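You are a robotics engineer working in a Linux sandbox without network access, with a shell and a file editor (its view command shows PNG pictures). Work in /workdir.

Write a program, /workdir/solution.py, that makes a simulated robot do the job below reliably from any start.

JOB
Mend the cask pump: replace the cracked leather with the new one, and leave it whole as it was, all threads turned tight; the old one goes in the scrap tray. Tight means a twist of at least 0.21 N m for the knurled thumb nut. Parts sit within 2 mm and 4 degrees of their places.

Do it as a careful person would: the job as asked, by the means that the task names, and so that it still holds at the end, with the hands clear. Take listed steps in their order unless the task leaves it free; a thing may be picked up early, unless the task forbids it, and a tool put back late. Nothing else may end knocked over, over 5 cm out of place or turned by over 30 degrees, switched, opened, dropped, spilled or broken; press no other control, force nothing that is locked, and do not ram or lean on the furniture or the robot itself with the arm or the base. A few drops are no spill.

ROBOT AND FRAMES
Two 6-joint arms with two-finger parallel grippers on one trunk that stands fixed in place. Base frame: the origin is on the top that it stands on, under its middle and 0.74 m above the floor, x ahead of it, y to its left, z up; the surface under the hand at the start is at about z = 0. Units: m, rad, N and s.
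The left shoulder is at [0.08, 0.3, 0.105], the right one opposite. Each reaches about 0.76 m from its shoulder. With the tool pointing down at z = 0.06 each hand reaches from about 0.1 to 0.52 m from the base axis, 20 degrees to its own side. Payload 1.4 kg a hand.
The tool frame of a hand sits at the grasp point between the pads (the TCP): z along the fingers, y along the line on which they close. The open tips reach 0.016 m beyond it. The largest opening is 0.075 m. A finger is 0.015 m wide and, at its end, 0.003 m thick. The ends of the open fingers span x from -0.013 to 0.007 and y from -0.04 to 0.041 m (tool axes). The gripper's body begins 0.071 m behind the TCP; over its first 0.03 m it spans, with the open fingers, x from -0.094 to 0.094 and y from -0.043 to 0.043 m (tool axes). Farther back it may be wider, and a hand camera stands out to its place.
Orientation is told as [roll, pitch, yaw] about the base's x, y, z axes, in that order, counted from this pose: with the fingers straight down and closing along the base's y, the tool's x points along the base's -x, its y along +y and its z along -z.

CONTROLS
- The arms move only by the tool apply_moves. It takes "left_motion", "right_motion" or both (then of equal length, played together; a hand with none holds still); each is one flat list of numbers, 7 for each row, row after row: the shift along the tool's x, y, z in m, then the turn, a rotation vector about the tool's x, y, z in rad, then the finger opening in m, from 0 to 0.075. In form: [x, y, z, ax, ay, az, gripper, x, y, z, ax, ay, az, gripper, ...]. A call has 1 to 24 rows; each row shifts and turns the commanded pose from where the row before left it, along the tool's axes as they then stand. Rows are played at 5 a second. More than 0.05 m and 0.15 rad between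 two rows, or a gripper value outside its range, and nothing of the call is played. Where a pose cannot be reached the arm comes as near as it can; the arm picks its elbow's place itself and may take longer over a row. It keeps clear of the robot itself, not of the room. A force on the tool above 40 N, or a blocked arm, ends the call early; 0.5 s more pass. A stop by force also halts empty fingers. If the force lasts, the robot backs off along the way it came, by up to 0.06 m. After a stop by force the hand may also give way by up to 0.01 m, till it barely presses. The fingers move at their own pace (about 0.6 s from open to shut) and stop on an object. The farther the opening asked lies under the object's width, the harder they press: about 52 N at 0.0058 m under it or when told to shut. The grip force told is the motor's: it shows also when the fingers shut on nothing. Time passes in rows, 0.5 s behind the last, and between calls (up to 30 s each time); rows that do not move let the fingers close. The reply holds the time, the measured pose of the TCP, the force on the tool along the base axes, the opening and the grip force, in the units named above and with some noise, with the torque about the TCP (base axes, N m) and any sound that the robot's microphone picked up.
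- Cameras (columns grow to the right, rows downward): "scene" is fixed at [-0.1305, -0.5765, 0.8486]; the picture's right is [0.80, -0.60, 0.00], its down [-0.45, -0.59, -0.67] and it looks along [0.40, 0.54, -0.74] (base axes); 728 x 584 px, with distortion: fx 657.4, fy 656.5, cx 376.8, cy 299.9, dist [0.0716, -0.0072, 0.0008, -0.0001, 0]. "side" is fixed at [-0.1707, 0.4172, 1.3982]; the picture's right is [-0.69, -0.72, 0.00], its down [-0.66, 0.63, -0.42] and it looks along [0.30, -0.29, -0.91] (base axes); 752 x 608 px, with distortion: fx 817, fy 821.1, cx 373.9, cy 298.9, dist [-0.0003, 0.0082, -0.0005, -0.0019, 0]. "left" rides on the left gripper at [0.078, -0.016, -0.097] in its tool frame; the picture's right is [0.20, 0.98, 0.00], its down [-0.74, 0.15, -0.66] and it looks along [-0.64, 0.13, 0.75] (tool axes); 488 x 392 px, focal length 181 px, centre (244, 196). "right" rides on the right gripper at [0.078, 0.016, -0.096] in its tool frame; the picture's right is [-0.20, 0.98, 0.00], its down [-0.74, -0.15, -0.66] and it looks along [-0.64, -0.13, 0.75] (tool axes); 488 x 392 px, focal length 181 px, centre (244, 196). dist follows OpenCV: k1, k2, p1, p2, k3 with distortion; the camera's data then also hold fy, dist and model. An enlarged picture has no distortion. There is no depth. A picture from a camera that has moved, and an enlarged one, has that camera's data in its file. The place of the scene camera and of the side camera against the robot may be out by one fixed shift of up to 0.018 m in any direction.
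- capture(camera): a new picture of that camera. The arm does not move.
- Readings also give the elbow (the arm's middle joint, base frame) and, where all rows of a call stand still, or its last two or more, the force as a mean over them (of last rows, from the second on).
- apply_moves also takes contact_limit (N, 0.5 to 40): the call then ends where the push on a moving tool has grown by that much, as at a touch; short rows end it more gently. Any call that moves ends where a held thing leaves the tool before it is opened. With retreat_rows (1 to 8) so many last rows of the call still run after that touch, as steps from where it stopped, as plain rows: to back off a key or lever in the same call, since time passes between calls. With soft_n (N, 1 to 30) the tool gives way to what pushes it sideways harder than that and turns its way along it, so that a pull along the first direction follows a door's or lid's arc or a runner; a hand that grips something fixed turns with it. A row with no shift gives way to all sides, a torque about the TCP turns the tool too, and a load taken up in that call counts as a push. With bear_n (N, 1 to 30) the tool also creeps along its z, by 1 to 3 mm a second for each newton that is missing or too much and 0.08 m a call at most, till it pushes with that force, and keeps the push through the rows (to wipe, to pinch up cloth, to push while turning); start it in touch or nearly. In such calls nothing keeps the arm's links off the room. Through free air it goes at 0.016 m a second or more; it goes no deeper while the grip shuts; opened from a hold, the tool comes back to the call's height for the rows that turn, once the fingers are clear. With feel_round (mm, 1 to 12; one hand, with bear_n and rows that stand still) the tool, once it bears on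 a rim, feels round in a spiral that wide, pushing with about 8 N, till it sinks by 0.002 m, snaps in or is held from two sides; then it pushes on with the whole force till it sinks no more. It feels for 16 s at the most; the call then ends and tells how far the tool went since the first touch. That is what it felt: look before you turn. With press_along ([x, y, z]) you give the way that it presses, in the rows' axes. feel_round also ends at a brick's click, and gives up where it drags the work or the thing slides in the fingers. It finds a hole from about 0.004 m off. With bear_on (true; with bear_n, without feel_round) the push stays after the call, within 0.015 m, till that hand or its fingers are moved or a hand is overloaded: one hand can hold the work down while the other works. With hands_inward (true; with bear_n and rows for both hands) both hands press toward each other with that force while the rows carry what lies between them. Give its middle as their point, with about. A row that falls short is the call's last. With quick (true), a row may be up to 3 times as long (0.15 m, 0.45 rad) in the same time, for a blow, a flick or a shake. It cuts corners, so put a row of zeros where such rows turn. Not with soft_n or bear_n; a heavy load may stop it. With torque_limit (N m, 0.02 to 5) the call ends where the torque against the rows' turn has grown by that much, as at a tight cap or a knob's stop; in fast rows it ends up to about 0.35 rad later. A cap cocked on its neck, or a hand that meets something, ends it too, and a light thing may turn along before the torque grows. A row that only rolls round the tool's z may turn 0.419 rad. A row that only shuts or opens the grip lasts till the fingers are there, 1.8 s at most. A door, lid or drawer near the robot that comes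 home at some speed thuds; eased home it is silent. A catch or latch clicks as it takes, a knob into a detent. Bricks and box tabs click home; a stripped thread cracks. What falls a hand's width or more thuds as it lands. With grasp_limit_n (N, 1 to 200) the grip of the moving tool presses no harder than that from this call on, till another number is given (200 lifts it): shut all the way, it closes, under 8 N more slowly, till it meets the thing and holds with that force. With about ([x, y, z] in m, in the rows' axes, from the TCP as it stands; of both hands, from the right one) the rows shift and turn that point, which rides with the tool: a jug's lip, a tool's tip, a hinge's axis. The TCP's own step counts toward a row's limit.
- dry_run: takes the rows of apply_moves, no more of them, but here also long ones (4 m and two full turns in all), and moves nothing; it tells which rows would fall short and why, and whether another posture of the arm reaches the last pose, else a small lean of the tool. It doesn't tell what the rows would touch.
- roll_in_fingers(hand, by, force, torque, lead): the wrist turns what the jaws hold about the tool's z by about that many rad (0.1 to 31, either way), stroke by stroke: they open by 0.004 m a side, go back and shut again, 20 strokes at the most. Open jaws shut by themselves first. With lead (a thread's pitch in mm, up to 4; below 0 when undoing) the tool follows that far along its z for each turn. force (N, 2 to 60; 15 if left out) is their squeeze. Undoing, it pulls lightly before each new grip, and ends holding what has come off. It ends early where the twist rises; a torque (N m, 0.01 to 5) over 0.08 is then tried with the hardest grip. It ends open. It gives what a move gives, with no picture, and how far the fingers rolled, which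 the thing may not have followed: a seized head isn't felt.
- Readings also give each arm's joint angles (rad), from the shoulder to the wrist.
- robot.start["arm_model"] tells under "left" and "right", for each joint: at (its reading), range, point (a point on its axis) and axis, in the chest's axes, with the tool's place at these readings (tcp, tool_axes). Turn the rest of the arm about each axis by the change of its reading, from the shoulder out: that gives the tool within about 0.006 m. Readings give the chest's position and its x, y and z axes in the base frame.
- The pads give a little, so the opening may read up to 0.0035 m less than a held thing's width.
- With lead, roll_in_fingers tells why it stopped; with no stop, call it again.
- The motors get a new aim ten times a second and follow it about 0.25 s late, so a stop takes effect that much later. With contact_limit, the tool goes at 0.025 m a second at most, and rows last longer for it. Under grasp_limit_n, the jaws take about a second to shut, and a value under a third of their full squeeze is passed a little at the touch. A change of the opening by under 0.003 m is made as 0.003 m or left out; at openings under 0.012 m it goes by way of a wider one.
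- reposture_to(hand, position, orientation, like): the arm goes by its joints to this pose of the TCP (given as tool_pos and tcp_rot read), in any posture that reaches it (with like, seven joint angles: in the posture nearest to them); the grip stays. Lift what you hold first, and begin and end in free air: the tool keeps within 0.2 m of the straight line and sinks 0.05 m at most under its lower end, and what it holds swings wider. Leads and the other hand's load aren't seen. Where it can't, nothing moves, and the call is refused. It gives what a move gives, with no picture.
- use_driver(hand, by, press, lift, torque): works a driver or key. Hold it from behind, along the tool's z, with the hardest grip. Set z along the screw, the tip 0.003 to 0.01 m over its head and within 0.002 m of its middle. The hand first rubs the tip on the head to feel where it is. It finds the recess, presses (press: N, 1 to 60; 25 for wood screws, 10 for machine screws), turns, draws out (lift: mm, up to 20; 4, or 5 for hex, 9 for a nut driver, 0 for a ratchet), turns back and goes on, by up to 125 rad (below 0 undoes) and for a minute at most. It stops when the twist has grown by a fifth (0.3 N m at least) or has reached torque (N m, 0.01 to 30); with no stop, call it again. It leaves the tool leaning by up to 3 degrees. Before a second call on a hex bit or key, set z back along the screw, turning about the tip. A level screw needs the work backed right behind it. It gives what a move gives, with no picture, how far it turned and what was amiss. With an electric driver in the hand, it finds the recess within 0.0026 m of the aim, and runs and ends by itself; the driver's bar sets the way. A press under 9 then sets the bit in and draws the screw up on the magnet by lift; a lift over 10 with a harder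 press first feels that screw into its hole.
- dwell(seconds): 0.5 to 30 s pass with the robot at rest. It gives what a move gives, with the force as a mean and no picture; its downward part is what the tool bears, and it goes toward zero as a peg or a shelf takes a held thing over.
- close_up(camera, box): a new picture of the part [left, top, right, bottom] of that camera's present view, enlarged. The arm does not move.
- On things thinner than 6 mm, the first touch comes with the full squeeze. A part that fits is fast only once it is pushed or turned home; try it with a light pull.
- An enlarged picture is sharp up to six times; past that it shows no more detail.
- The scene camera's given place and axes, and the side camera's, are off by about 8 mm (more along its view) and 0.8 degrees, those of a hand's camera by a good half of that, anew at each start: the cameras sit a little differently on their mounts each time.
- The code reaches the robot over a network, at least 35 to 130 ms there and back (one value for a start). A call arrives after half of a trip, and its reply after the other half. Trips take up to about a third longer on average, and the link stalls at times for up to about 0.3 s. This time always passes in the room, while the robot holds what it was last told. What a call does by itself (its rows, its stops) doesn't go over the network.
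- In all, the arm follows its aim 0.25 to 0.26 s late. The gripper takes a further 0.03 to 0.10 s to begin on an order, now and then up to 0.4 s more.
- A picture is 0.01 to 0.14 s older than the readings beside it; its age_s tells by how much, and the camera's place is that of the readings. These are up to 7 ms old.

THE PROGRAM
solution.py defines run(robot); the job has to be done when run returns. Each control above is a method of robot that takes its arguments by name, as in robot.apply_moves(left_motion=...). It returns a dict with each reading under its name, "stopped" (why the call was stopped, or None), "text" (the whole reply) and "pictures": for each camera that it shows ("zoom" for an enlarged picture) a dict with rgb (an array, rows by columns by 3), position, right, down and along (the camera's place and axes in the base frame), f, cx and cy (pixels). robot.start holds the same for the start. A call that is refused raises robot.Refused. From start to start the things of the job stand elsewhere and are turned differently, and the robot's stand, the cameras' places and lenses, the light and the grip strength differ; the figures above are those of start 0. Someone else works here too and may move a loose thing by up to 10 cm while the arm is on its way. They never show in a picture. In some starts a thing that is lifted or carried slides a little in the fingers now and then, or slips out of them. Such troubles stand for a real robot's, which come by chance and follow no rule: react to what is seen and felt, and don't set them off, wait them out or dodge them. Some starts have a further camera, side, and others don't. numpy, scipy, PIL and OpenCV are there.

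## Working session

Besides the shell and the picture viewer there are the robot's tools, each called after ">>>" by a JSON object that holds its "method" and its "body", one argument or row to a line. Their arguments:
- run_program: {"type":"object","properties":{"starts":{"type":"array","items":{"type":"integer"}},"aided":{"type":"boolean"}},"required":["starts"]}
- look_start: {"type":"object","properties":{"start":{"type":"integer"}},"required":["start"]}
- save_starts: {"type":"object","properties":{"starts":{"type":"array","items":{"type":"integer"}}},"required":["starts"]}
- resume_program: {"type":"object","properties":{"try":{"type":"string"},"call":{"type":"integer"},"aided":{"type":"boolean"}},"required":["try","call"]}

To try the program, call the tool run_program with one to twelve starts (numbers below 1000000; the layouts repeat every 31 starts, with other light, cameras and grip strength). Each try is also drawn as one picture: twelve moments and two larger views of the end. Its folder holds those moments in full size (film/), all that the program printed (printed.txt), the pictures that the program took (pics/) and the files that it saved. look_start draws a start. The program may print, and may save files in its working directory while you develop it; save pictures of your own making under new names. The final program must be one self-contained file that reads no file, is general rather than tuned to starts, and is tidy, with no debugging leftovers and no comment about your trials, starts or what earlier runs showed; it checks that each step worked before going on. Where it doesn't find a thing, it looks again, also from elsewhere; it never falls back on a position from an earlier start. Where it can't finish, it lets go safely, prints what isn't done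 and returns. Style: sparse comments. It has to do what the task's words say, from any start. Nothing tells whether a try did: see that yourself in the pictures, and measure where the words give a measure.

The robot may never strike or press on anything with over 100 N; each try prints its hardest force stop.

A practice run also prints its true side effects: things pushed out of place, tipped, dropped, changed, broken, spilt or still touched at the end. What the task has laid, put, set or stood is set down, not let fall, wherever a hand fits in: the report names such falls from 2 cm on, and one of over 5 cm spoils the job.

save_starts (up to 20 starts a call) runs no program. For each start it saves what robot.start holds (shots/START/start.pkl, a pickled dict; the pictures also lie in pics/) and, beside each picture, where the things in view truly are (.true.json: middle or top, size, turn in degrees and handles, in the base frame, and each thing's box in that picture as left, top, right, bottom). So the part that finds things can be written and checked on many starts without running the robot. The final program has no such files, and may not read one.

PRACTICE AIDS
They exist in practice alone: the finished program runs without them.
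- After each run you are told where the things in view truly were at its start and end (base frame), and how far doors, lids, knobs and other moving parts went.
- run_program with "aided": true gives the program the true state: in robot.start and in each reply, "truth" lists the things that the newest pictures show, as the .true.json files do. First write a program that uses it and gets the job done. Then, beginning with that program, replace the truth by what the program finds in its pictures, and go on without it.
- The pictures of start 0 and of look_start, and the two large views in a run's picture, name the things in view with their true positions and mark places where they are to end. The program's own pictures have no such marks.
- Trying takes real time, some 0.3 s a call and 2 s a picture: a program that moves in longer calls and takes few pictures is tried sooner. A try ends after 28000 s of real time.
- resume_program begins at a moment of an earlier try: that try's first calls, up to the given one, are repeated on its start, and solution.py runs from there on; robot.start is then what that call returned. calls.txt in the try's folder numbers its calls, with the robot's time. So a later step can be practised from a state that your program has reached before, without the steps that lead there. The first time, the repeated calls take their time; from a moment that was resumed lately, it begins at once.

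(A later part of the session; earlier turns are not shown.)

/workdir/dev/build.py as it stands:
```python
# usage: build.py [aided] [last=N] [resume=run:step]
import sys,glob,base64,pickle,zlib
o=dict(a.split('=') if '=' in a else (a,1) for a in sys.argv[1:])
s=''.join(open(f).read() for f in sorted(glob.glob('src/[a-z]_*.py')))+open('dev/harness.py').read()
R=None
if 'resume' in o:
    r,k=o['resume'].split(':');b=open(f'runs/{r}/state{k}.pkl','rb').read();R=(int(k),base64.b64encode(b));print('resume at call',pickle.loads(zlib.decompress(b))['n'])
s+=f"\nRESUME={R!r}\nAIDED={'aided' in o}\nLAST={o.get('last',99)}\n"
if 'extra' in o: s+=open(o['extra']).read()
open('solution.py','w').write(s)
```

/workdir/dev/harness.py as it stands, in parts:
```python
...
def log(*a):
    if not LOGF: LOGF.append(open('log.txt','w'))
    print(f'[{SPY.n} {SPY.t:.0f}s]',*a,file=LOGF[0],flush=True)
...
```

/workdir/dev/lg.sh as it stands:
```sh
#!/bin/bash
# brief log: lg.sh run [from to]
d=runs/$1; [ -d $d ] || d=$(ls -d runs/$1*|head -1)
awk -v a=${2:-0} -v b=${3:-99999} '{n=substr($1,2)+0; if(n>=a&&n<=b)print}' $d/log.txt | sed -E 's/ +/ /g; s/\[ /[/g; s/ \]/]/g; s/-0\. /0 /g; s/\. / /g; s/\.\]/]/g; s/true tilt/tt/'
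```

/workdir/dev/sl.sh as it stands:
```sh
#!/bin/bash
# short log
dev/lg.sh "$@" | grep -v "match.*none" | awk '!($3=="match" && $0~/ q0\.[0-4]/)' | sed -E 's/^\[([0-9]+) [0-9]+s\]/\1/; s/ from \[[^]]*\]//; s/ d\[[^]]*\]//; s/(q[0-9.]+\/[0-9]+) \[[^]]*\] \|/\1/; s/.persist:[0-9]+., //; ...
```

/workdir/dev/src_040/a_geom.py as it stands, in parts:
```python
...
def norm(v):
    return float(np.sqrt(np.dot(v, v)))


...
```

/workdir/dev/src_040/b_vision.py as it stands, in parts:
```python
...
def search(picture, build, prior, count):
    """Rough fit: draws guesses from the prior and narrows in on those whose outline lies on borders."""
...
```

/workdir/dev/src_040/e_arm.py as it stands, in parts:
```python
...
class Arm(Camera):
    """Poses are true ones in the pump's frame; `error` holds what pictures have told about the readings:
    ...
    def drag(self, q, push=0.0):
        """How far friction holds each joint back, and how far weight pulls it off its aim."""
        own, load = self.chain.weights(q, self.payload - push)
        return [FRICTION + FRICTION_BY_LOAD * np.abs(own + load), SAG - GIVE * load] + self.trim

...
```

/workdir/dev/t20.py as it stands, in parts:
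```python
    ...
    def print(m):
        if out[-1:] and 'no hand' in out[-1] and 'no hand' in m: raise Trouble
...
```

>>> {"method": "run_program", "body": {
  "starts": [1,14,25,29,4,7,9,11,17,18,21,23],
  "aided": true
}}

```text
start 1: the program ran to its end; ended at 2797 s after 1928 calls; force stops 0; side effects: none; picture: runs/040_start1/film.png
truly, at the start (base frame, m): new leather middle [0.214, 0.188, 0.01], turned 76.0 degrees; pump barrel middle [0.339, 0.15, 0.151], turned -90.0 degrees; knurled thumb nut middle [0.357, 0.214, 0.089], turned -90.0 degrees; knurled thumb nut middle [0.357, 0.086, 0.089], turned -90.0 degrees; scrap top [0.317, -0.12, 0.004], turned -90.0 degrees; leaflet middle [0.562, 0.332, 0.133], turned -79.0 degrees; scrap tray middle [0.317, -0.12, 0.011], turned -90.0 degrees
truly, at the end (base frame, m): new leather middle [0.357, 0.149, 0.08], turned 30.0 degrees; pump barrel middle [0.338, 0.151, 0.151], turned -90.0 degrees; knurled thumb nut middle [0.357, 0.214, 0.088], turned 159.0 degrees; knurled thumb nut middle [0.357, 0.086, 0.089], turned -73.0 degrees; cracked leather middle [0.318, -0.119, 0.014], turned -119.0 degrees; scrap top [0.317, -0.121, 0.004], turned -90.0 degrees; scrap tray middle [0.317, -0.121, 0.011], turned -90.0 degrees; leaflet middle [0.562, 0.332, 0.133], turned -79.0 degrees
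ALL DONE

start 14: the program ran to its end; ended at 2703 s after 1917 calls; force stops 0; side effects: none; picture: runs/040_start14/film.png
truly, at the start (base frame, m): new leather middle [0.339, 0.336, 0.01], turned 53.0 degrees; pump barrel middle [0.339, 0.15, 0.151], turned -90.0 degrees; knurled thumb nut middle [0.357, 0.214, 0.089], turned -90.0 degrees; knurled thumb nut middle [0.357, 0.086, 0.089], turned -90.0 degrees; scrap top [0.317, -0.12, 0.004], turned -90.0 degrees; scrap tray middle [0.317, -0.12, 0.011], turned -90.0 degrees; leaflet middle [0.533, 0.522, 0.133], turned -91.0 degrees
truly, at the end (base frame, m): new leather middle [0.357, 0.151, 0.08], turned -6.0 degrees; pump barrel middle [0.339, 0.151, 0.151], turned -90.0 degrees; knurled thumb nut middle [0.357, 0.214, 0.088], turned 179.0 degrees; knurled thumb nut middle [0.357, 0.086, 0.088], turned -92.0 degrees; cracked leather middle [0.317, -0.12, 0.014], turned -120.0 degrees; scrap top [0.317, -0.121, 0.004], turned -90.0 degrees; scrap tray middle [0.317, -0.121, 0.011], turned -90.0 degrees; leaflet middle [0.533, 0.522, 0.133], turned -91.0 degrees
ALL DONE

start 25: the program ran to its end; ended at 2757 s after 2085 calls; force stops 0; side effects: none; picture: runs/040_start25/film.png
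truly, at the start (base frame, m): new leather middle [0.322, 0.061, 0.01], turned 65.0 degrees; pump barrel middle [0.189, 0.1, 0.151], turned -90.0 degrees; knurled thumb nut middle [0.207, 0.164, 0.089], turned -90.0 degrees; knurled thumb nut middle [0.207, 0.036, 0.089], turned -90.0 degrees; scrap top [0.167, -0.17, 0.004], turned -90.0 degrees; leaflet middle [0.398, 0.472, 0.133], turned -104.0 degrees; scrap tray middle [0.167, -0.17, 0.011], turned -90.0 degrees
truly, at the end (base frame, m): new leather middle [0.322, 0.061, 0.01], turned 65.0 degrees; pump barrel middle [0.189, 0.1, 0.151], turned -90.0 degrees; knurled thumb nut middle [0.35, 0.339, 0.016], turned 80.0 degrees; knurled thumb nut middle [0.207, 0.036, 0.089], turned -90.0 degrees; scrap top [0.167, -0.17, 0.004], turned -90.0 degrees; leaflet middle [0.398, 0.472, 0.133], turned -104.0 degrees; scrap tray middle [0.167, -0.17, 0.011], turned -90.0 degrees
Held up: the nut slipped out.
Held up: the nut can't be found.
Held up: the nut can't be found.
Held up: the nut can't be found.
Held up: the nut can't be found.
Held up: the nut can't be found.
Held up: the nut can't be found.
Held up: the nut can't be found.
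Held up: the nut can't be found.
Held up: the nut can't be found.
Held up: the nut can't be found.
Held up: the nut can't be found.
GAVE UP Lost("the nut can't be found")

start 29: the program ran to its end; ended at 2479 s after 1753 calls; force stops 0; side effects: none; picture: runs/040_start29/film.png
truly, at the start (base frame, m): new leather middle [0.216, 0.163, 0.01], turned 168.0 degrees; pump barrel middle [0.239, -0.05, 0.151], turned -90.0 degrees; knurled thumb nut middle [0.257, 0.014, 0.089], turned -90.0 degrees; knurled thumb nut middle [0.257, -0.114, 0.089], turned -90.0 degrees; scrap top [0.217, -0.32, 0.004], turned -90.0 degrees; leaflet middle [0.491, 0.329, 0.133], turned -84.0 degrees; scrap tray middle [0.217, -0.32, 0.011], turned -90.0 degrees
truly, at the end (base frame, m): new leather middle [0.256, -0.05, 0.08], turned 94.0 degrees; pump barrel middle [0.239, -0.05, 0.151], turned -89.0 degrees; knurled thumb nut middle [0.257, 0.014, 0.088], turned -156.0 degrees; knurled thumb nut middle [0.257, -0.114, 0.088], turned -93.0 degrees; cracked leather middle [0.218, -0.318, 0.014], turned 165.0 degrees; scrap top [0.217, -0.32, 0.004], turned -90.0 degrees; scrap tray middle [0.217, -0.32, 0.011], turned -90.0 degrees; leaflet middle [0.491, 0.329, 0.133], turned -84.0 degrees
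ALL DONE

start 4: the program ran to its end; ended at 2486 s after 1725 calls; force stops 0; side effects: none; picture: runs/040_start4/film.png
truly, at the start (base frame, m): new leather middle [0.299, 0.184, 0.01], turned 111.0 degrees; pump barrel middle [0.289, 0.05, 0.151], turned -90.0 degrees; knurled thumb nut middle [0.307, 0.114, 0.089], turned -90.0 degrees; knurled thumb nut middle [0.307, -0.014, 0.089], turned -90.0 degrees; scrap top [0.267, -0.22, 0.004], turned -90.0 degrees; leaflet middle [0.585, 0.279, 0.133], turned -88.0 degrees; scrap tray middle [0.267, -0.22, 0.011], turned -90.0 degrees
truly, at the end (base frame, m): new leather middle [0.306, 0.051, 0.08], turned 83.0 degrees; pump barrel middle [0.288, 0.05, 0.151], turned -90.0 degrees; knurled thumb nut middle [0.307, 0.114, 0.088], turned -143.0 degrees; knurled thumb nut middle [0.307, -0.014, 0.088], turned -105.0 degrees; cracked leather middle [0.268, -0.223, 0.014], turned -76.0 degrees; scrap top [0.267, -0.22, 0.004], turned -90.0 degrees; scrap tray middle [0.267, -0.22, 0.011], turned -90.0 degrees; leaflet middle [0.585, 0.279, 0.133], turned -88.0 degrees
Held up: the nut isn't where it should be.
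ALL DONE

start 7: the program ran to its end; ended at 2619 s after 1805 calls; force stops 0; side effects: none; picture: runs/040_start7/film.png
truly, at the start (base frame, m): new leather middle [0.165, 0.164, 0.01], turned -5.0 degrees; pump barrel middle [0.339, 0.1, 0.151], turned -90.0 degrees; knurled thumb nut middle [0.357, 0.164, 0.089], turned -90.0 degrees; knurled thumb nut middle [0.357, 0.036, 0.089], turned -90.0 degrees; scrap top [0.317, -0.17, 0.004], turned -90.0 degrees; scrap tray middle [0.317, -0.17, 0.011], turned -90.0 degrees; leaflet middle [0.558, 0.464, 0.133], turned -83.0 degrees
truly, at the end (base frame, m): new leather middle [0.358, 0.101, 0.08], turned -65.0 degrees; pump barrel middle [0.339, 0.101, 0.151], turned -90.0 degrees; knurled thumb nut middle [0.357, 0.164, 0.088], turned -131.0 degrees; knurled thumb nut middle [0.357, 0.036, 0.088], turned -115.0 degrees; cracked leather middle [0.316, -0.173, 0.014], turned -119.0 degrees; scrap top [0.317, -0.171, 0.004], turned -90.0 degrees; scrap tray middle [0.317, -0.171, 0.011], turned -90.0 degrees; leaflet middle [0.558, 0.464, 0.133], turned -83.0 degrees
Held up: the barrel isn't where it should be.
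Held up: the nut slipped out.
ALL DONE

start 9: the program ran to its end; ended at 2284 s after 1628 calls; force stops 0; side effects: none; picture: runs/040_start9/film.png
truly, at the start (base frame, m): new leather middle [0.226, 0.097, 0.01], turned -121.0 degrees; pump barrel middle [0.339, 0.1, 0.151], turned -90.0 degrees; knurled thumb nut middle [0.357, 0.164, 0.089], turned -90.0 degrees; knurled thumb nut middle [0.357, 0.036, 0.089], turned -90.0 degrees; scrap top [0.317, -0.17, 0.004], turned -90.0 degrees; scrap tray middle [0.317, -0.17, 0.011], turned -90.0 degrees; leaflet middle [0.603, 0.4, 0.133], turned -79.0 degrees
truly, at the end (base frame, m): new leather middle [0.357, 0.101, 0.08], turned -103.0 degrees; pump barrel middle [0.339, 0.101, 0.151], turned -90.0 degrees; knurled thumb nut middle [0.357, 0.164, 0.088], turned 151.0 degrees; knurled thumb nut middle [0.357, 0.036, 0.088], turned -110.0 degrees; cracked leather middle [0.316, -0.169, 0.014], turned -119.0 degrees; scrap top [0.318, -0.171, 0.004], turned -90.0 degrees; scrap tray middle [0.318, -0.171, 0.011], turned -90.0 degrees; leaflet middle [0.603, 0.4, 0.133], turned -79.0 degrees
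ALL DONE

start 11: the program ran to its end; ended at 2445 s after 1741 calls; force stops 0; side effects: none; picture: runs/040_start11/film.png
truly, at the start (base frame, m): new leather middle [0.202, 0.22, 0.01], turned 103.0 degrees; pump barrel middle [0.339, 0.1, 0.151], turned -90.0 degrees; knurled thumb nut middle [0.357, 0.164, 0.089], turned -90.0 degrees; knurled thumb nut middle [0.357, 0.036, 0.089], turned -90.0 degrees; scrap top [0.317, -0.17, 0.004], turned -90.0 degrees; scrap tray middle [0.317, -0.17, 0.011], turned -90.0 degrees; leaflet middle [0.636, 0.33, 0.133], turned -93.0 degrees
truly, at the end (base frame, m): new leather middle [0.357, 0.1, 0.08], turned -29.0 degrees; pump barrel middle [0.338, 0.1, 0.151], turned -90.0 degrees; knurled thumb nut middle [0.357, 0.164, 0.088], turned -111.0 degrees; knurled thumb nut middle [0.357, 0.036, 0.089], turned -48.0 degrees; cracked leather middle [0.315, -0.17, 0.014], turned -119.0 degrees; scrap top [0.317, -0.171, 0.004], turned -90.0 degrees; scrap tray middle [0.317, -0.171, 0.011], turned -90.0 degrees; leaflet middle [0.636, 0.33, 0.133], turned -93.0 degrees
ALL DONE

start 17: the program ran to its end; ended at 2557 s after 1857 calls; force stops 0; side effects: none; picture: runs/040_start17/film.png
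truly, at the start (base frame, m): new leather middle [0.244, 0.061, 0.01], turned -144.0 degrees; pump barrel middle [0.339, 0.1, 0.151], turned -90.0 degrees; knurled thumb nut middle [0.357, 0.164, 0.089], turned -90.0 degrees; knurled thumb nut middle [0.357, 0.036, 0.089], turned -90.0 degrees; scrap top [0.317, -0.17, 0.004], turned -90.0 degrees; scrap tray middle [0.317, -0.17, 0.011], turned -90.0 degrees; leaflet middle [0.535, 0.436, 0.133], turned -78.0 degrees
truly, at the end (base frame, m): new leather middle [0.357, 0.1, 0.08], turned -145.0 degrees; pump barrel middle [0.34, 0.1, 0.151], turned -90.0 degrees; knurled thumb nut middle [0.357, 0.164, 0.088], turned -124.0 degrees; knurled thumb nut middle [0.357, 0.036, 0.088], turned -124.0 degrees; cracked leather middle [0.316, -0.169, 0.014], turned -119.0 degrees; scrap top [0.318, -0.171, 0.004], turned -90.0 degrees; scrap tray middle [0.318, -0.171, 0.011], turned -90.0 degrees; leaflet middle [0.535, 0.436, 0.133], turned -78.0 degrees
ALL DONE

start 18: the program ran to its end; ended at 2364 s after 1708 calls; force stops 0; side effects: none; picture: runs/040_start18/film.png
truly, at the start (base frame, m): new leather middle [0.199, 0.147, 0.01], turned -84.0 degrees; pump barrel middle [0.339, 0.1, 0.151], turned -90.0 degrees; knurled thumb nut middle [0.357, 0.164, 0.089], turned -90.0 degrees; knurled thumb nut middle [0.357, 0.036, 0.089], turned -90.0 degrees; scrap top [0.317, -0.17, 0.004], turned -90.0 degrees; scrap tray middle [0.317, -0.17, 0.011], turned -90.0 degrees; leaflet middle [0.659, 0.447, 0.133], turned -84.0 degrees
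truly, at the end (base frame, m): new leather middle [0.357, 0.101, 0.08], turned -128.0 degrees; pump barrel middle [0.339, 0.101, 0.151], turned -90.0 degrees; knurled thumb nut middle [0.357, 0.164, 0.088], turned -154.0 degrees; knurled thumb nut middle [0.357, 0.036, 0.088], turned -137.0 degrees; cracked leather middle [0.316, -0.17, 0.014], turned -119.0 degrees; scrap top [0.317, -0.17, 0.004], turned -90.0 degrees; scrap tray middle [0.317, -0.17, 0.011], turned -90.0 degrees
Held up: the barrel isn't where it should be.
ALL DONE

start 21: the program ran to its end; ended at 2860 s after 1928 calls; force stops 0; side effects: none; picture: runs/040_start21/film.png
truly, at the start (base frame, m): new leather middle [0.237, 0.208, 0.01], turned 167.0 degrees; pump barrel middle [0.339, 0.1, 0.151], turned -90.0 degrees; knurled thumb nut middle [0.357, 0.164, 0.089], turned -90.0 degrees; knurled thumb nut middle [0.357, 0.036, 0.089], turned -90.0 degrees; scrap top [0.317, -0.17, 0.004], turned -90.0 degrees; scrap tray middle [0.317, -0.17, 0.011], turned -90.0 degrees; leaflet middle [0.627, 0.291, 0.133], turned -87.0 degrees
truly, at the end (base frame, m): new leather middle [0.357, 0.101, 0.08], turned 74.0 degrees; pump barrel middle [0.339, 0.1, 0.151], turned -90.0 degrees; knurled thumb nut middle [0.357, 0.164, 0.088], turned -120.0 degrees; knurled thumb nut middle [0.357, 0.036, 0.088], turned -67.0 degrees; cracked leather middle [0.315, -0.168, 0.014], turned -120.0 degrees; scrap top [0.318, -0.171, 0.004], turned -90.0 degrees; scrap tray middle [0.318, -0.171, 0.011], turned -90.0 degrees; leaflet middle [0.627, 0.291, 0.133], turned -87.0 degrees
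Held up: the nut slipped out.
Held up: a nut doesn't go over its stud.
ALL DONE

start 23: the program ran to its end; ended at 2232 s after 1541 calls; force stops 0; side effects: none; picture: runs/040_start23/film.png
truly, at the start (base frame, m): new leather middle [0.142, 0.058, 0.01], turned 72.0 degrees; pump barrel middle [0.289, -0.05, 0.151], turned -90.0 degrees; knurled thumb nut middle [0.307, 0.014, 0.089], turned -90.0 degrees; knurled thumb nut middle [0.307, -0.114, 0.089], turned -90.0 degrees; scrap top [0.267, -0.32, 0.004], turned -90.0 degrees; scrap tray middle [0.267, -0.32, 0.011], turned -90.0 degrees; leaflet middle [0.517, 0.219, 0.133], turned -71.0 degrees
truly, at the end (base frame, m): new leather middle [0.306, -0.05, 0.08], turned 10.0 degrees; pump barrel middle [0.289, -0.05, 0.151], turned -90.0 degrees; knurled thumb nut middle [0.307, 0.014, 0.088], turned -123.0 degrees; knurled thumb nut middle [0.307, -0.114, 0.088], turned -65.0 degrees; cracked leather middle [0.267, -0.317, 0.014], turned 150.0 degrees; scrap top [0.267, -0.32, 0.004], turned -90.0 degrees; scrap tray middle [0.267, -0.32, 0.011], turned -90.0 degrees; leaflet middle [0.517, 0.219, 0.133], turned -71.0 degrees
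ALL DONE
```

```bash
cd /workdir && for s in 25 7 21; do echo == $s; grep -n "TROUBLE\|STOP" runs/040_start$s/log.txt | cut -c1-220 | head -6; done; n=$(grep -m1 TROUBLE runs/040_start25/log.txt | sed -E 's/^\[([0-9]+).*/\1/'); dev/lg.sh 040_start25 $((n-12)) $((n+1)) | cut -c1-200
```

```text
== 25
154:[645 866s] STOP left stopped in row 6 (left hand): the held thing left the tool; the commanded pose is now the measured one []
155:[646 866s] TROUBLE the nut slipped out ['persist:1887', 'take_off_nuts:1782', 'park:1589', 'put:1546', 'hover:1512', 'travel:986', 'follow:710', 'send:671', 'lose:679']
257:[785 1020s] TROUBLE the nut can't be found ['persist:1886', 'find:1221', 'candidates:1180']
358:[920 1205s] TROUBLE the nut can't be found ['persist:1886', 'find:1221', 'candidates:1180']
453:[1049 1368s] TROUBLE the nut can't be found ['persist:1886', 'find:1221', 'candidates:1180']
552:[1182 1555s] TROUBLE the nut can't be found ['persist:1886', 'find:1221', 'candidates:1180']
== 7
215:[800 1144s] TROUBLE the barrel isn't where it should be ['persist:1887', 'refit_barrel:1824', 'fetch:1441', 'take:1425', 'pick:1373', 'check:1364', 'check_place:1354']
341:[1203 1728s] STOP right stopped in row 13 (right hand): the held thing left the tool; the commanded pose is now the measured one []
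342:[1204 1729s] TROUBLE the nut slipped out ['persist:1887', 'put_on_nuts:1857', 'run_down:1718', 'set_on:1701', 'hover:1512', 'travel:986', 'follow:710', 'send:671', 'lose:679']
== 21
195:[805 1170s] STOP right stopped in row 9 (right hand): the held thing left the tool; the commanded pose is now the measured one []
196:[806 1171s] TROUBLE the nut slipped out ['persist:1887', 'take_off_nuts:1782', 'park:1589', 'put:1546', 'hover:1512', 'travel:986', 'follow:710', 'send:671', 'lose:679']
416:[1426 2118s] TROUBLE a nut doesn't go over its stud ['persist:1887', 'put_on_nuts:1857', 'run_down:1718', 'set_on:1709']
[635 851s] look l OK q0.96/250 [0.4 0.1 0] | nut q0.93/84 d[0 0 0 0 -0.2 -0] at[0 64 87] lean 0.0 err[0 0 -0.5] tt 0
[641 858s] turn 35 2093 twist -0.05 [0.7 0 9.8] [0.4 0.4 1.1] h 7.18 7.15
[643 860s] look l OK q0.97/266 [-1.1 0.1 -0.5] | nut q0.94/65 d[0.1 0.4 -0.6 -3.4 1.1 0.1] at[-0.3 64 102.1] lean 0.2 err[-0.3 -1 -0.4] tt 1
[643 860s] pull 14.9 [-0.9 0 -2.2]
[645 866s] STOP left stopped in row 6 (left hand): the held thing left the tool; the commanded pose is now the measured one []
[646 866s] TROUBLE the nut slipped out ['persist:1887', 'take_off_nuts:1782', 'park:1589', 'put:1546', 'hover:1512', 'travel:986', 'follow:710', 'send:671', 'lose:679']
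```

View /workdir/runs/040_start25/film.png

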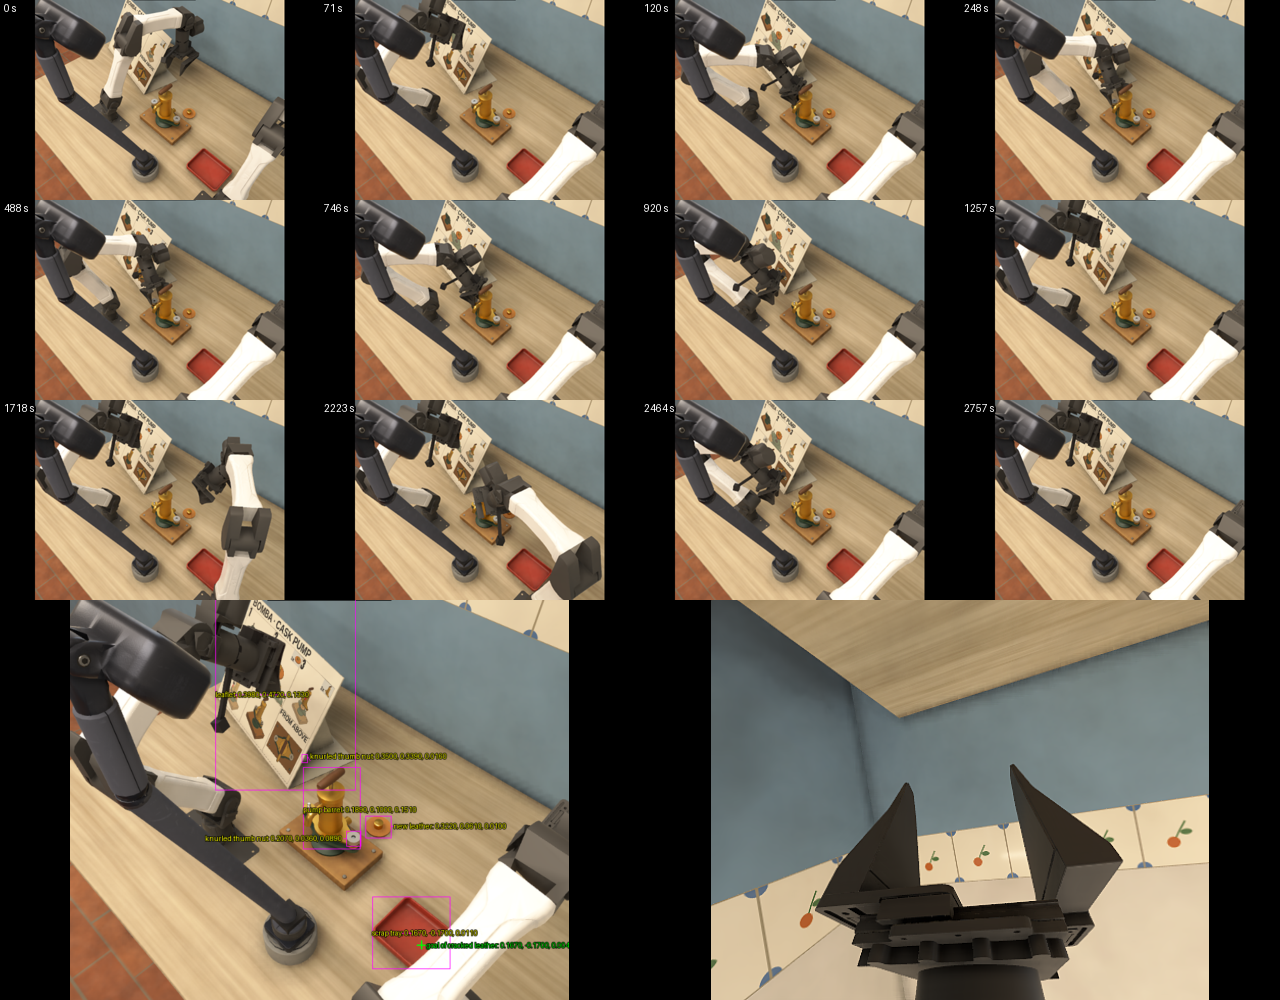

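```bash
cd /workdir && sed -n '643,647p' runs/040_start25/calls.txt | cut -c1-900; echo; sed -n '1201,1204p' runs/040_start7/calls.txt | cut -c1-600; W=170 dev/sl.sh 040_start7 1195 1275 | head -40
```

```text
643 860.5 s close_up
644 862.5 s apply_moves
645 865.6 s apply_moves
646 866.4 s reposture_to
647 867.4 s apply_moves

1201 1722.5 s apply_moves
1202 1724.4 s apply_moves
1203 1727.9 s apply_moves
1204 1728.7 s reposture_to
1195 look r OK q0.99/101 nut q0.88/74 at[-117.2 -116.7 0.1] lean 0.0 err[-0.2 -0.7 -0.4] tt 0
1197 look r OK q0.98/99 nut q0.88/84 at[-117.3 -116.8 0.1] lean 0.0 err[-0.3 -0.8 -0.4] tt 0
1203 STOP right stopped in row 13 (right hand): the held thing left the tool; the commanded pose is now the measured one []
1204 TROUBLE the nut slipped out [put_on_nuts, run_down, set_on, hover, travel, follow, send, lose]
1211 match nut q0.81 at [-146.1 -50.9 -0.1] lean 0 yaw 0 
1214 match nut q0.88 at [-146 -53.3 16.9] lean 180 yaw -179 
1217 match nut q0.80 at [-147 -53 17.1] lean 180 yaw -179 
1217 strokes right 45 40 115 11.6
1217 turn up nut left 180 95 45 0.0 [-69.3 283.7 15.3]
1219 look l OK q0.88/111 nut q0.76/78 at[-145.1 -53.4 17.1] lean 180.0
1221 look l OK q0.95/78 nut q0.64/121 at[-144.5 -52.3 17.1] lean 180.0
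1223 look l OK q1.00/48 nut q0.89/91 at[-145 -52.2 17.1] lean 180.0
1235 look l FAIL q0.10/10 nut q0.33/30 at[-78.4 276.1 25.4] lean 95.4 err[-7.4 -2.7 2.6] tt 96
1236 look l FAIL q0.00/0 nut q0.40/45 at[-78.5 276.2 25.2] lean 95.1 err[-7.5 -2.6 2.4] tt 96
1238 look l FAIL q0.25/11 nut q0.40/30 at[-77.7 277.1 25.3] lean 95.3 err[-6.7 -2.7 3.5] tt 96
1239 look l FAIL q0.00/0 nut q0.40/48 at[-78.1 277.2 25.2] lean 95.2 err[-7.1 -2.6 3.4] tt 96
1241 look l FAIL q0.30/11 nut q0.47/30 at[-77.7 277 25.3] lean 95.3 err[-6.7 -2.8 3.5] tt 96
1242 look l FAIL q0.00/0 nut q0.40/45 at[-78 277.2 25.1] lean 95.1 err[-7 -2.6 3.3] tt 96
1244 look l OK q0.00/0 nut q0.53/34 at[-77.8 277.8 19.5] lean 95.8 err[-6.7 -2 2.7] tt 96
1245 lowered nut [-1.9 -2 0.6 -11.3 3.6 -12.5] [-1 0.6 3.8]
1251 look l FAIL q0.00/0 nut q0.44/72 at[-74.9 277.4 13.9] lean 90.0 err[-6.5 -0.9 0.9] tt 90
1252 look l OK q0.00/0 nut q0.63/105 at[-71.2 279.9 13.9] lean 90.0 err[-2.1 2.1 0.9] tt 90
1252 turn up nut left 90 3 42 -0.0 [-62.6 275.2 0.5]
1255 look l OK q0.00/1 nut q0.60/35 at[-71.3 279.7 13.9] lean 90.0 err[-2.1 2 0.9] tt 90
1257 look l OK q0.00/0 nut q0.61/62 at[-71.1 279.9 13.9] lean 90.0 err[-2 2.1 0.9] tt 90
1259 look l OK q0.00/0 nut q0.94/35 at[-70.9 280.2 13.9] lean 90.0 err[-1.8 2.5 0.9] tt 90
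1270 look l OK q0.75/77 nut q0.83/36 at[-62 278.6 12.2] lean 4.6 err[0.4 2.1 0.6] tt 5
1272 look l OK q0.78/93 nut q0.77/44 at[-63.4 276.7 5.4] lean 4.2 err[0 2.3 0.9] tt 4
1273 lowered nut [0.9 1 0.1 -5.9 -0.4 7.4] [-0.7 0.3 4.3]
```

```bash
cd /workdir && W=170 dev/sl.sh 040_start21 800 880 | head -30; echo ...; W=200 dev/sl.sh 040_start21 1370 1475 | head -70
```

```text
800 turn 70 2151 twist -0.08 [-3 0.8 6.9] [-3.1 -1.3 0.9] h 7.49 7.48
802 look r OK q0.90/242 nut q0.89/70 at[2.7 -62.7 100.5] lean 1.3 err[-0.1 1.4 -1] tt 1
802 pull 13.0 [-2.6 -1.4 -1.2]
805 TEXT [heard: thud]
805 STOP right stopped in row 9 (right hand): the held thing left the tool; the commanded pose is now the measured one []
806 TROUBLE the nut slipped out [take_off_nuts, park, put, hover, travel, follow, send, lose]
813 look l OK q0.81/70 [-1 0.1 -1.7] 
819 match nut q0.82 at [13.1 -120.4 14] lean 90 yaw -22 err[0 -1.2 1] tt 90
824 match nut q0.97 at [10.5 -124.2 14] lean 90 yaw -2 err[-2.7 -5 1] tt 90
824 turn up nut right 90 90 40 0.3 [-31.5 -504.1 13.9]
826 look r OK q0.82/154 nut q0.80/81 at[12.9 -121.4 13.9] lean 90.0 err[-0.4 -2.2 0.9] tt 90
828 look r OK q0.90/181 nut q0.70/120 at[13.3 -122 13.8] lean 90.0 err[0 -2.8 0.8] tt 90
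830 look r OK q0.78/152 nut q0.80/124 at[13.2 -121.8 13.7] lean 90.0 err[0 -2.6 0.7] tt 90
840 look r FAIL q0.36/28 nut q0.19/83 at[-26.9 -505.7 28.3] lean 90.6 err[3.3 -9.3 6.2] tt 87
841 look r FAIL q0.10/4 nut q0.15/133 at[-27.3 -505.7 28] lean 90.7 err[2.9 -9.3 5.9] tt 87
843 look r FAIL q0.05/10 nut q0.19/103 at[-25.8 -507 18.9] lean 90.3 err[2.4 -9.6 4.8] tt 87
844 lowered nut [-0.6 -2.8 3.6 6.5 2.3 -10.1] [-2.7 -1.9 7.9]
849 look r OK q0.15/4 nut q0.71/119 at[-29.5 -502 14] lean 90.0 err[0.3 -6.8 1] tt 90
849 turn up nut right 90 15 30 0.0 [-153.3 5.6 2.3]
851 look r OK q0.00/0 nut q0.70/20 at[-32.9 -500.8 14] lean 90.0 err[-3.1 -5.7 1] tt 90
853 look r OK q0.00/0 nut q0.68/44 at[-32.2 -500.5 14] lean 90.0 err[-2.1 -5.6 1] tt 90
855 look r OK q0.00/0 nut q0.81/42 at[-32.4 -501 14] lean 90.0 err[-2.3 -6 1] tt 90
863 look r OK q0.76/127 nut q0.86/22 at[-156.1 6.4 12.8] lean 15.7 err[-2.8 1.3 1] tt 17
865 look r OK q0.80/128 nut q0.91/23 at[-153.1 6 12.3] lean 15.7 err[-1.8 1.9 1.5] tt 17
867 look r OK q0.88/92 nut q0.92/26 at[-152.8 4.9 8.3] lean 15.3 err[-1.6 1.7 0.5] tt 16
868 lowered nut [0.7 2 -0.9 3 -0.3 -2.7] [-0.8 -0.1 2.1]
873 look r OK q0.86/84 nut q0.95/88 at[-149.7 8.3 0] lean 0.0 err[0.3 1.3 -0.5] tt 0
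873 take nut right 0.96 20 42
875 look r OK q0.74/161 nut q0.85/59 at[-150.3 10.2 0.1] lean 0.0 err[-0.3 3.2 -0.4] tt 0
877 look r OK q0.92/109 nut q0.84/85 at[-150.2 9.9 0.1] lean 0.0 err[-0.2 2.9 -0.4] tt 0
...
1370 lowered nut [0.8 3.8 4.8 22.9 -6.1 1.7] [-3.3 -1.3 1.9]
1373 look r OK q0.97/258 nut q0.94/96 at[0.8 -59.6 94.1] lean 1.7 err[0.7 -1.4 0.6] tt 2
1380 lowered nut [-0.4 1.3 6.4 24.8 7.1 -2] [0.8 0.6 4.4]
1381 lowered nut [0.2 3.8 5.9 23.1 3 2.1] [-3.8 -1.9 1.3]
1384 look r OK q0.95/246 nut q0.84/97 at[0.5 -62.7 94.3] lean 1.4 err[-0.5 -0.5 0.8] tt 2
1391 lowered nut [1.4 2.6 5.6 42.6 16.2 1] [0.8 -0.6 7.3]
1392 lowered nut [2.3 5.3 5.8 32.4 -10.2 5.1] [-3.4 -0.3 0.4]
1395 look r OK q0.94/237 nut q1.00/63 at[1.7 -65.1 93.8] lean 9.9 err[0.3 -1.7 0.2] tt 12
1402 lowered nut [-0.9 3.1 7.3 23.9 1.8 3.3] [1.9 1.2 3.1]
1403 lowered nut [0.6 4.1 6.6 32.4 -3.2 5.7] [-3.7 -0.4 0.1]
1406 look r OK q0.88/227 nut q0.98/66 at[-0.2 -63.3 95.7] lean 1.0 err[0.8 -1.4 0.2] tt 1
1413 lowered nut [2.1 5.8 5 37 -6.8 7.9] [1.3 -1.4 4.3]
1414 lowered nut [2 5.8 5 29.8 -12.7 3.6] [-2.3 -0.4 0.4]
1417 look r OK q0.89/215 nut q0.97/64 at[1 -62 97.8] lean 0.1 err[0 -2.1 0.3] tt 0
1424 lowered nut [2 4.1 4.9 29.4 -8.5 8] [1.4 -2.8 6.1]
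1425 lowered nut [2.4 4.4 5.1 28 -10.2 2.4] [-1.9 0.1 0.2]
1426 TROUBLE a nut doesnt go over its stud [put_on_nuts, run_down, set_on]
1426 turn up nut right 124 6 180 -0.0 [-155 27.8 1]
1429 look r OK q0.97/140 nut q0.97/37 at[-156.4 29.4 10.3] lean 6.3 err[-1 0.3 0.8] tt 7
1431 look r OK q0.94/143 nut q0.95/38 at[-154 26.1 10.4] lean 7.0 err[-0.6 0.1 0.8] tt 9
1433 look r OK q0.94/140 nut q0.97/39 at[-155.3 26.6 12.2] lean 7.4 err[-0.8 -0.4 0.7] tt 9
1435 look r OK q0.84/123 nut q0.96/47 at[-155.9 27.7 4.6] lean 7.5 err[-1.4 0.7 0] tt 9
1436 lowered nut [1.2 2.8 -0.6 11.3 -1.2 -0.5] [-0.5 0.1 1.8]
1441 look r OK q0.94/85 nut q0.92/85 at[-151.2 31.9 0.1] lean 0.0 err[-0.2 -0.1 -0.4] tt 0
1441 strokes right 45 40 115 11.4
1441 take nut right 0.99 44 45
1443 look r OK q0.87/171 nut q0.86/56 at[-151 33.4 0.1] lean 0.0 err[0 1.4 -0.4] tt 0
1445 look r OK q0.74/121 nut q0.91/81 at[-151.9 34.2 0.2] lean 0.1 err[-0.9 2.2 -0.3] tt 0
1447 look r OK q0.87/93 nut q0.93/82 at[-151.6 33.8 0.3] lean 0.1 err[-0.6 1.8 -0.2] tt 0
1457 look r OK q0.84/196 nut q0.56/57 at[2.2 -63 102] lean 0.6 err[0.3 4 -0.5] tt 1
1459 look r OK q0.91/205 nut q0.84/61 at[-3.5 -62.9 105.4] lean 0.5 err[-0.5 1.2 -1.1] tt 1
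1461 look r OK q0.90/253 nut q0.90/86 at[-0.3 -60.8 97.3] lean 0.8 err[-0.4 0.2 -0.2] tt 1
1468 lowered nut [-0.2 -1.5 -1.4 -5.2 5 -2.4] [3.5 -1.3 6.7]
1469 turn -75 -74 twist 0.03 [0.1 -2.8 5.8] [-2.5 -4.1 2.6] h 7.24 7.24
1473 look r OK q0.88/204 nut q0.82/73 at[0 -64 86.9] lean 0.1 err[0.1 0 -0.6] tt 0
```

```bash
cd /workdir && W=200 dev/sl.sh 040_start21 1335 1370 | head -40; echo; for s in 1 14 29 4 7 9 11 17 18 21 23; do echo -n "$s: "; awk '/STEP 6/{f=1} f&&/lowered nut/' runs/040_start$s/log.txt | sed -E 's/.*lowered nut \[ *([^ ]+) +([^ ]+) +([^ ]+) .*/(\1 \2 \3)/' | head -8 | tr '\n' ' '; echo; done
```

```text
1335 look l OK q0.95/280 nut q0.88/68 at[0 64 80.7] lean 0.0 err[0 0 0.2] tt 0
1338 turn -55 -1940 twist 0.11 [-1.3 -0.5 0.4] [-3.4 -1.3 0.8] h 0.55 0.51
1341 strokes right 45 40 110 11.4
1341 take nut right 0.97 33 45
1344 look r OK q0.76/111 nut q0.88/57 at[-155.5 -119.5 0.1] lean 0.0 err[-1.5 0.5 -0.4] tt 0
1346 look r OK q0.81/134 nut q0.91/80 at[-154.2 -119.8 0.1] lean 0.0 err[-0.2 0.1 -0.4] tt 0
1348 look r OK q0.94/124 nut q0.97/86 at[-153.9 -120 0.1] lean 0.1 err[0.1 0 -0.4] tt 0
1358 look r OK q0.88/195 nut q0.83/66 at[3.4 -60 102.7] lean 0.1 err[-0.5 0 -0.8] tt 0
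1360 look r OK q0.93/184 nut q0.95/64 at[1.7 -64.4 104.4] lean 0.5 err[-0.2 -1.4 -0.1] tt 1
1362 look r OK q0.94/243 nut q0.97/92 at[-0.9 -59.7 94.8] lean 0.4 err[0.1 -0.7 0.3] tt 0
1369 lowered nut [0.7 0.5 5.8 8.7 -7.9 0.4] [2.1 0.5 3.6]
1370 lowered nut [0.8 3.8 4.8 22.9 -6.1 1.7] [-3.3 -1.3 1.9]

1: (1.3 -1.1 -0.6) (1.3 -1.1 -0.6) (0.7 -1.1 5.2) (0.3 -2.5 -1.8) 
14: (-1.7 1. -1.4) (-1.7 1. -1.4) (1.7 0.2 3.7) (1.6 0. -3.) 
29: (-0.9 0.4 -1.5) (-0.9 0.4 -1.5) (0.5 -0.6 3.8) (0.8 -1.6 -0.8) 
4: (0.1 1.2 -1.2) (0.1 1.2 -1.2) (-1.1 0.4 4.7) (-0.3 0.8 4.9) 
7: (-0.7 0.6 -1.4) (-0.7 0.6 -1.4) (-1.9 -2. 0.6) (-1.9 -2. 0.6) (0.9 1. 0.1) (0.9 1. 0.1) (-0.5 0.1 -0.) (-0.5 0.1 -0.) 
9: (-0.2 0.5 -0.8) (-0.2 0.5 -0.8) (-0.7 -0.7 4.) (-0.3 -0.8 -1.8) 
11: (1.1 0.2 4.3) (0.4 1.6 -0.4) (0.6 -1.1 -1.3) (0.6 -1.1 -1.3) 
17: (-0.6 0.8 -1.) (-0.6 0.8 -1.) (-1. 1.1 5.2) (-0.6 1.1 3.9) (0.4 0.8 4.3) (0.1 1.5 4.1) (-1.4 0.6 5.4) (-0.6 0.9 5.3) 
18: (-0.7 0.5 -0.7) (-0.7 0.5 -0.7) (0.3 -2. -2.2) (0.3 -2. -2.2) 
21: (-0.4 0.9 -0.5) (-0.4 0.9 -0.5) (0.7 0.5 5.8) (0.8 3.8 4.8) (-0.4 1.3 6.4) (0.2 3.8 5.9) (1.4 2.6 5.6) (2.3 5.3 5.8) 
23: (-0.2 0.3 5.2) (-0.4 0. 4.9) (-0.3 -0.6 5.7) (0.4 0.3 5.6) (-1.2 0.6 4.4) (-1.2 1. -0.4) (-0.8 -0.5 3.2) (-0.7 -1.7 -1.7) 
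```

```bash
cd /workdir && cat > dev/t25.py <<'E'
import re,glob,numpy as np,sys
for d in sorted(glob.glob('runs/03[56]_*')+glob.glob('runs/04*')):
    out=[];arm=False
    for l in open(d+'/log.txt'):
        if ' take ' in l or (' pull ' in l and float(l.split()[3])>4.5): arm=True;k=3 if ' take ' in l else 0;continue
        if 'slipped' in l: out.append('SLIP');arm=False
        if arm and ' look ' in l and '|' in l:
            if k: k-=1;continue
            m=re.search(r'\| (\w+).* d\[([^\]]*)\]',l);v=np.array(m[2].split(),float)
            out.append(f"{m[1][:3]}{np.linalg.norm(v[:3]):.0f}/{np.linalg.norm(v[3:5])*.0573:.0f}"+('F' if 'FAIL' in l else ''));arm=False
    print(d[5:],' '.join(out))
E
python dev/t25.py
```

```text
035_start15 nut0/0 nut0/1 bar0/0 tra3/0 new0/0 new0/0 bar3/1 nut0/1 nut0/0
035_start2 nut1/0 nut1/1 bar0/0 cra0/0
035_start25 SLIP SLIP SLIP
035_start3 nut15/2 nut0/0 bar0/0 cra0/0 new0/0 bar1/0 nut0/1 nut2/1
036_start1 nut0/0
036_start10 nut0/0 nut0/1 bar2/0 cra5/1 new1/0 bar7/5 nut1/0 nut1/1
036_start12 nut1/0 nut1/0 bar1/0 cra1/1 new3/3 bar2/0 nut0/0 nut1/0
036_start14 nut1/0 SLIP SLIP SLIP
036_start19 nut0/0 nut1/1 bar2/0 cra0/1 new1/1 bar2/0 nut1/0 nut1/0
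036_start2 nut1/0 nut5/2 bar3/3 cra1/1 new1/0 bar4/3 nut0/0 nut1/0
036_start20 nut1/4F nut0/1 bar2/1 cra2/1 new1/1 bar2/1 nut1/0 nut3/1
036_start25 SLIP nut0/1 bar3/4
036_start26 nut0/0 nut0/1 bar9/1 cra1/1 new1/0 bar5/1 bar3/1 bar4/1 nut1/0 nut1/1
036_start29 nut1/0 nut1/0 bar3/2 cra1/1 new1/0 new0/1 SLIP bar2/0 SLIP bar2/1 bar8/6 bar2/1 nut1/0 nut1/0
036_start5 nut0/0 nut1/1 bar3/2 cra1/1 new0/1 bar6/3 nut1/0 nut1/0
036_start6 nut1/0 nut0/1 bar1/2 cra1/1 new0/0 bar4/2 nut1/4 nut1/0
040_start1 nut0/0 nut0/0 bar4/2 cra1/1 new3/0 new0/0 bar2/1 nut0/0 nut1/2
040_start11 nut1/4 nut0/0 bar1/0 cra1/0 new1/0 new2/1 bar1/0 nut0/0 nut1/0
040_start14 nut1/0 nut0/0 bar2/2 cra1/0 new1/0 bar2/3 nut1/0 nut1/0
040_start17 nut0/0 nut0/0 bar2/0 cra1/2 new1/1 bar1/0 nut1/0 nut1/0
040_start18 nut0/0 nut0/0 bar1/0 cra0/1 new1/0 bar2/0 nut1/0 nut1/0
040_start21 nut0/0 SLIP nut1/0 bar2/0 cra1/1 new1/0 new1/0 bar2/0 nut1/0 nut1/0 nut0/1
040_start23 nut0/1 nut0/0 bar1/0 cra2/0 new1/0 bar1/0 nut3/1 nut1/0
040_start25 SLIP
040_start29 nut0/3 nut0/0 bar2/2 cra0/1 new1/0 bar1/0 nut2/0 nut2/0
040_start4 nut0/0 nut0/3 bar7/0 cra1/1 new1/1 bar1/0 nut1/0 nut1/1
040_start7 nut0/0 nut2/2 bar1/0 cra1/1 new1/0 bar13/1 nut2/1 SLIP nut1/0 nut2/3
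040_start9 nut0/0 nut1/3 bar0/0 cra3/0 new0/1 bar0/0 nut2/0 nut4/4F
```

```bash
cd /workdir && cat >> dev/harness.py <<'E'
_follow=Arm.follow
def spy_follow(s,path,rest=1,push=0.0,**o):
    q0=s.q.copy();r=_follow(s,path,rest,push,**o)
    if r and rest:
        with open('lags.txt','a') as f: print(repr((SPY.n,s.name,[x.name for x in traceback.extract_stack()[-4:-1]],s.payload,s.rows_played,*[np.round(v,5).tolist() for v in (q0,s.q,s.aim,path[-1]-s.error[6:12],path[max(-3,-len(path))]-s.error[6:12],*s.drag(s.q,push))])),file=f)
    return r
Arm.follow=spy_follow
E
(echo "SEED,PART,UPTO,TRIES,PLAN=0,(.5,.9),2,4,[('nut0',3),('nut1',3)]"; cat dev/xdrop.py) > dev/x23.py && python dev/build.py extra=dev/x23.py
```

```text
(no output)
```

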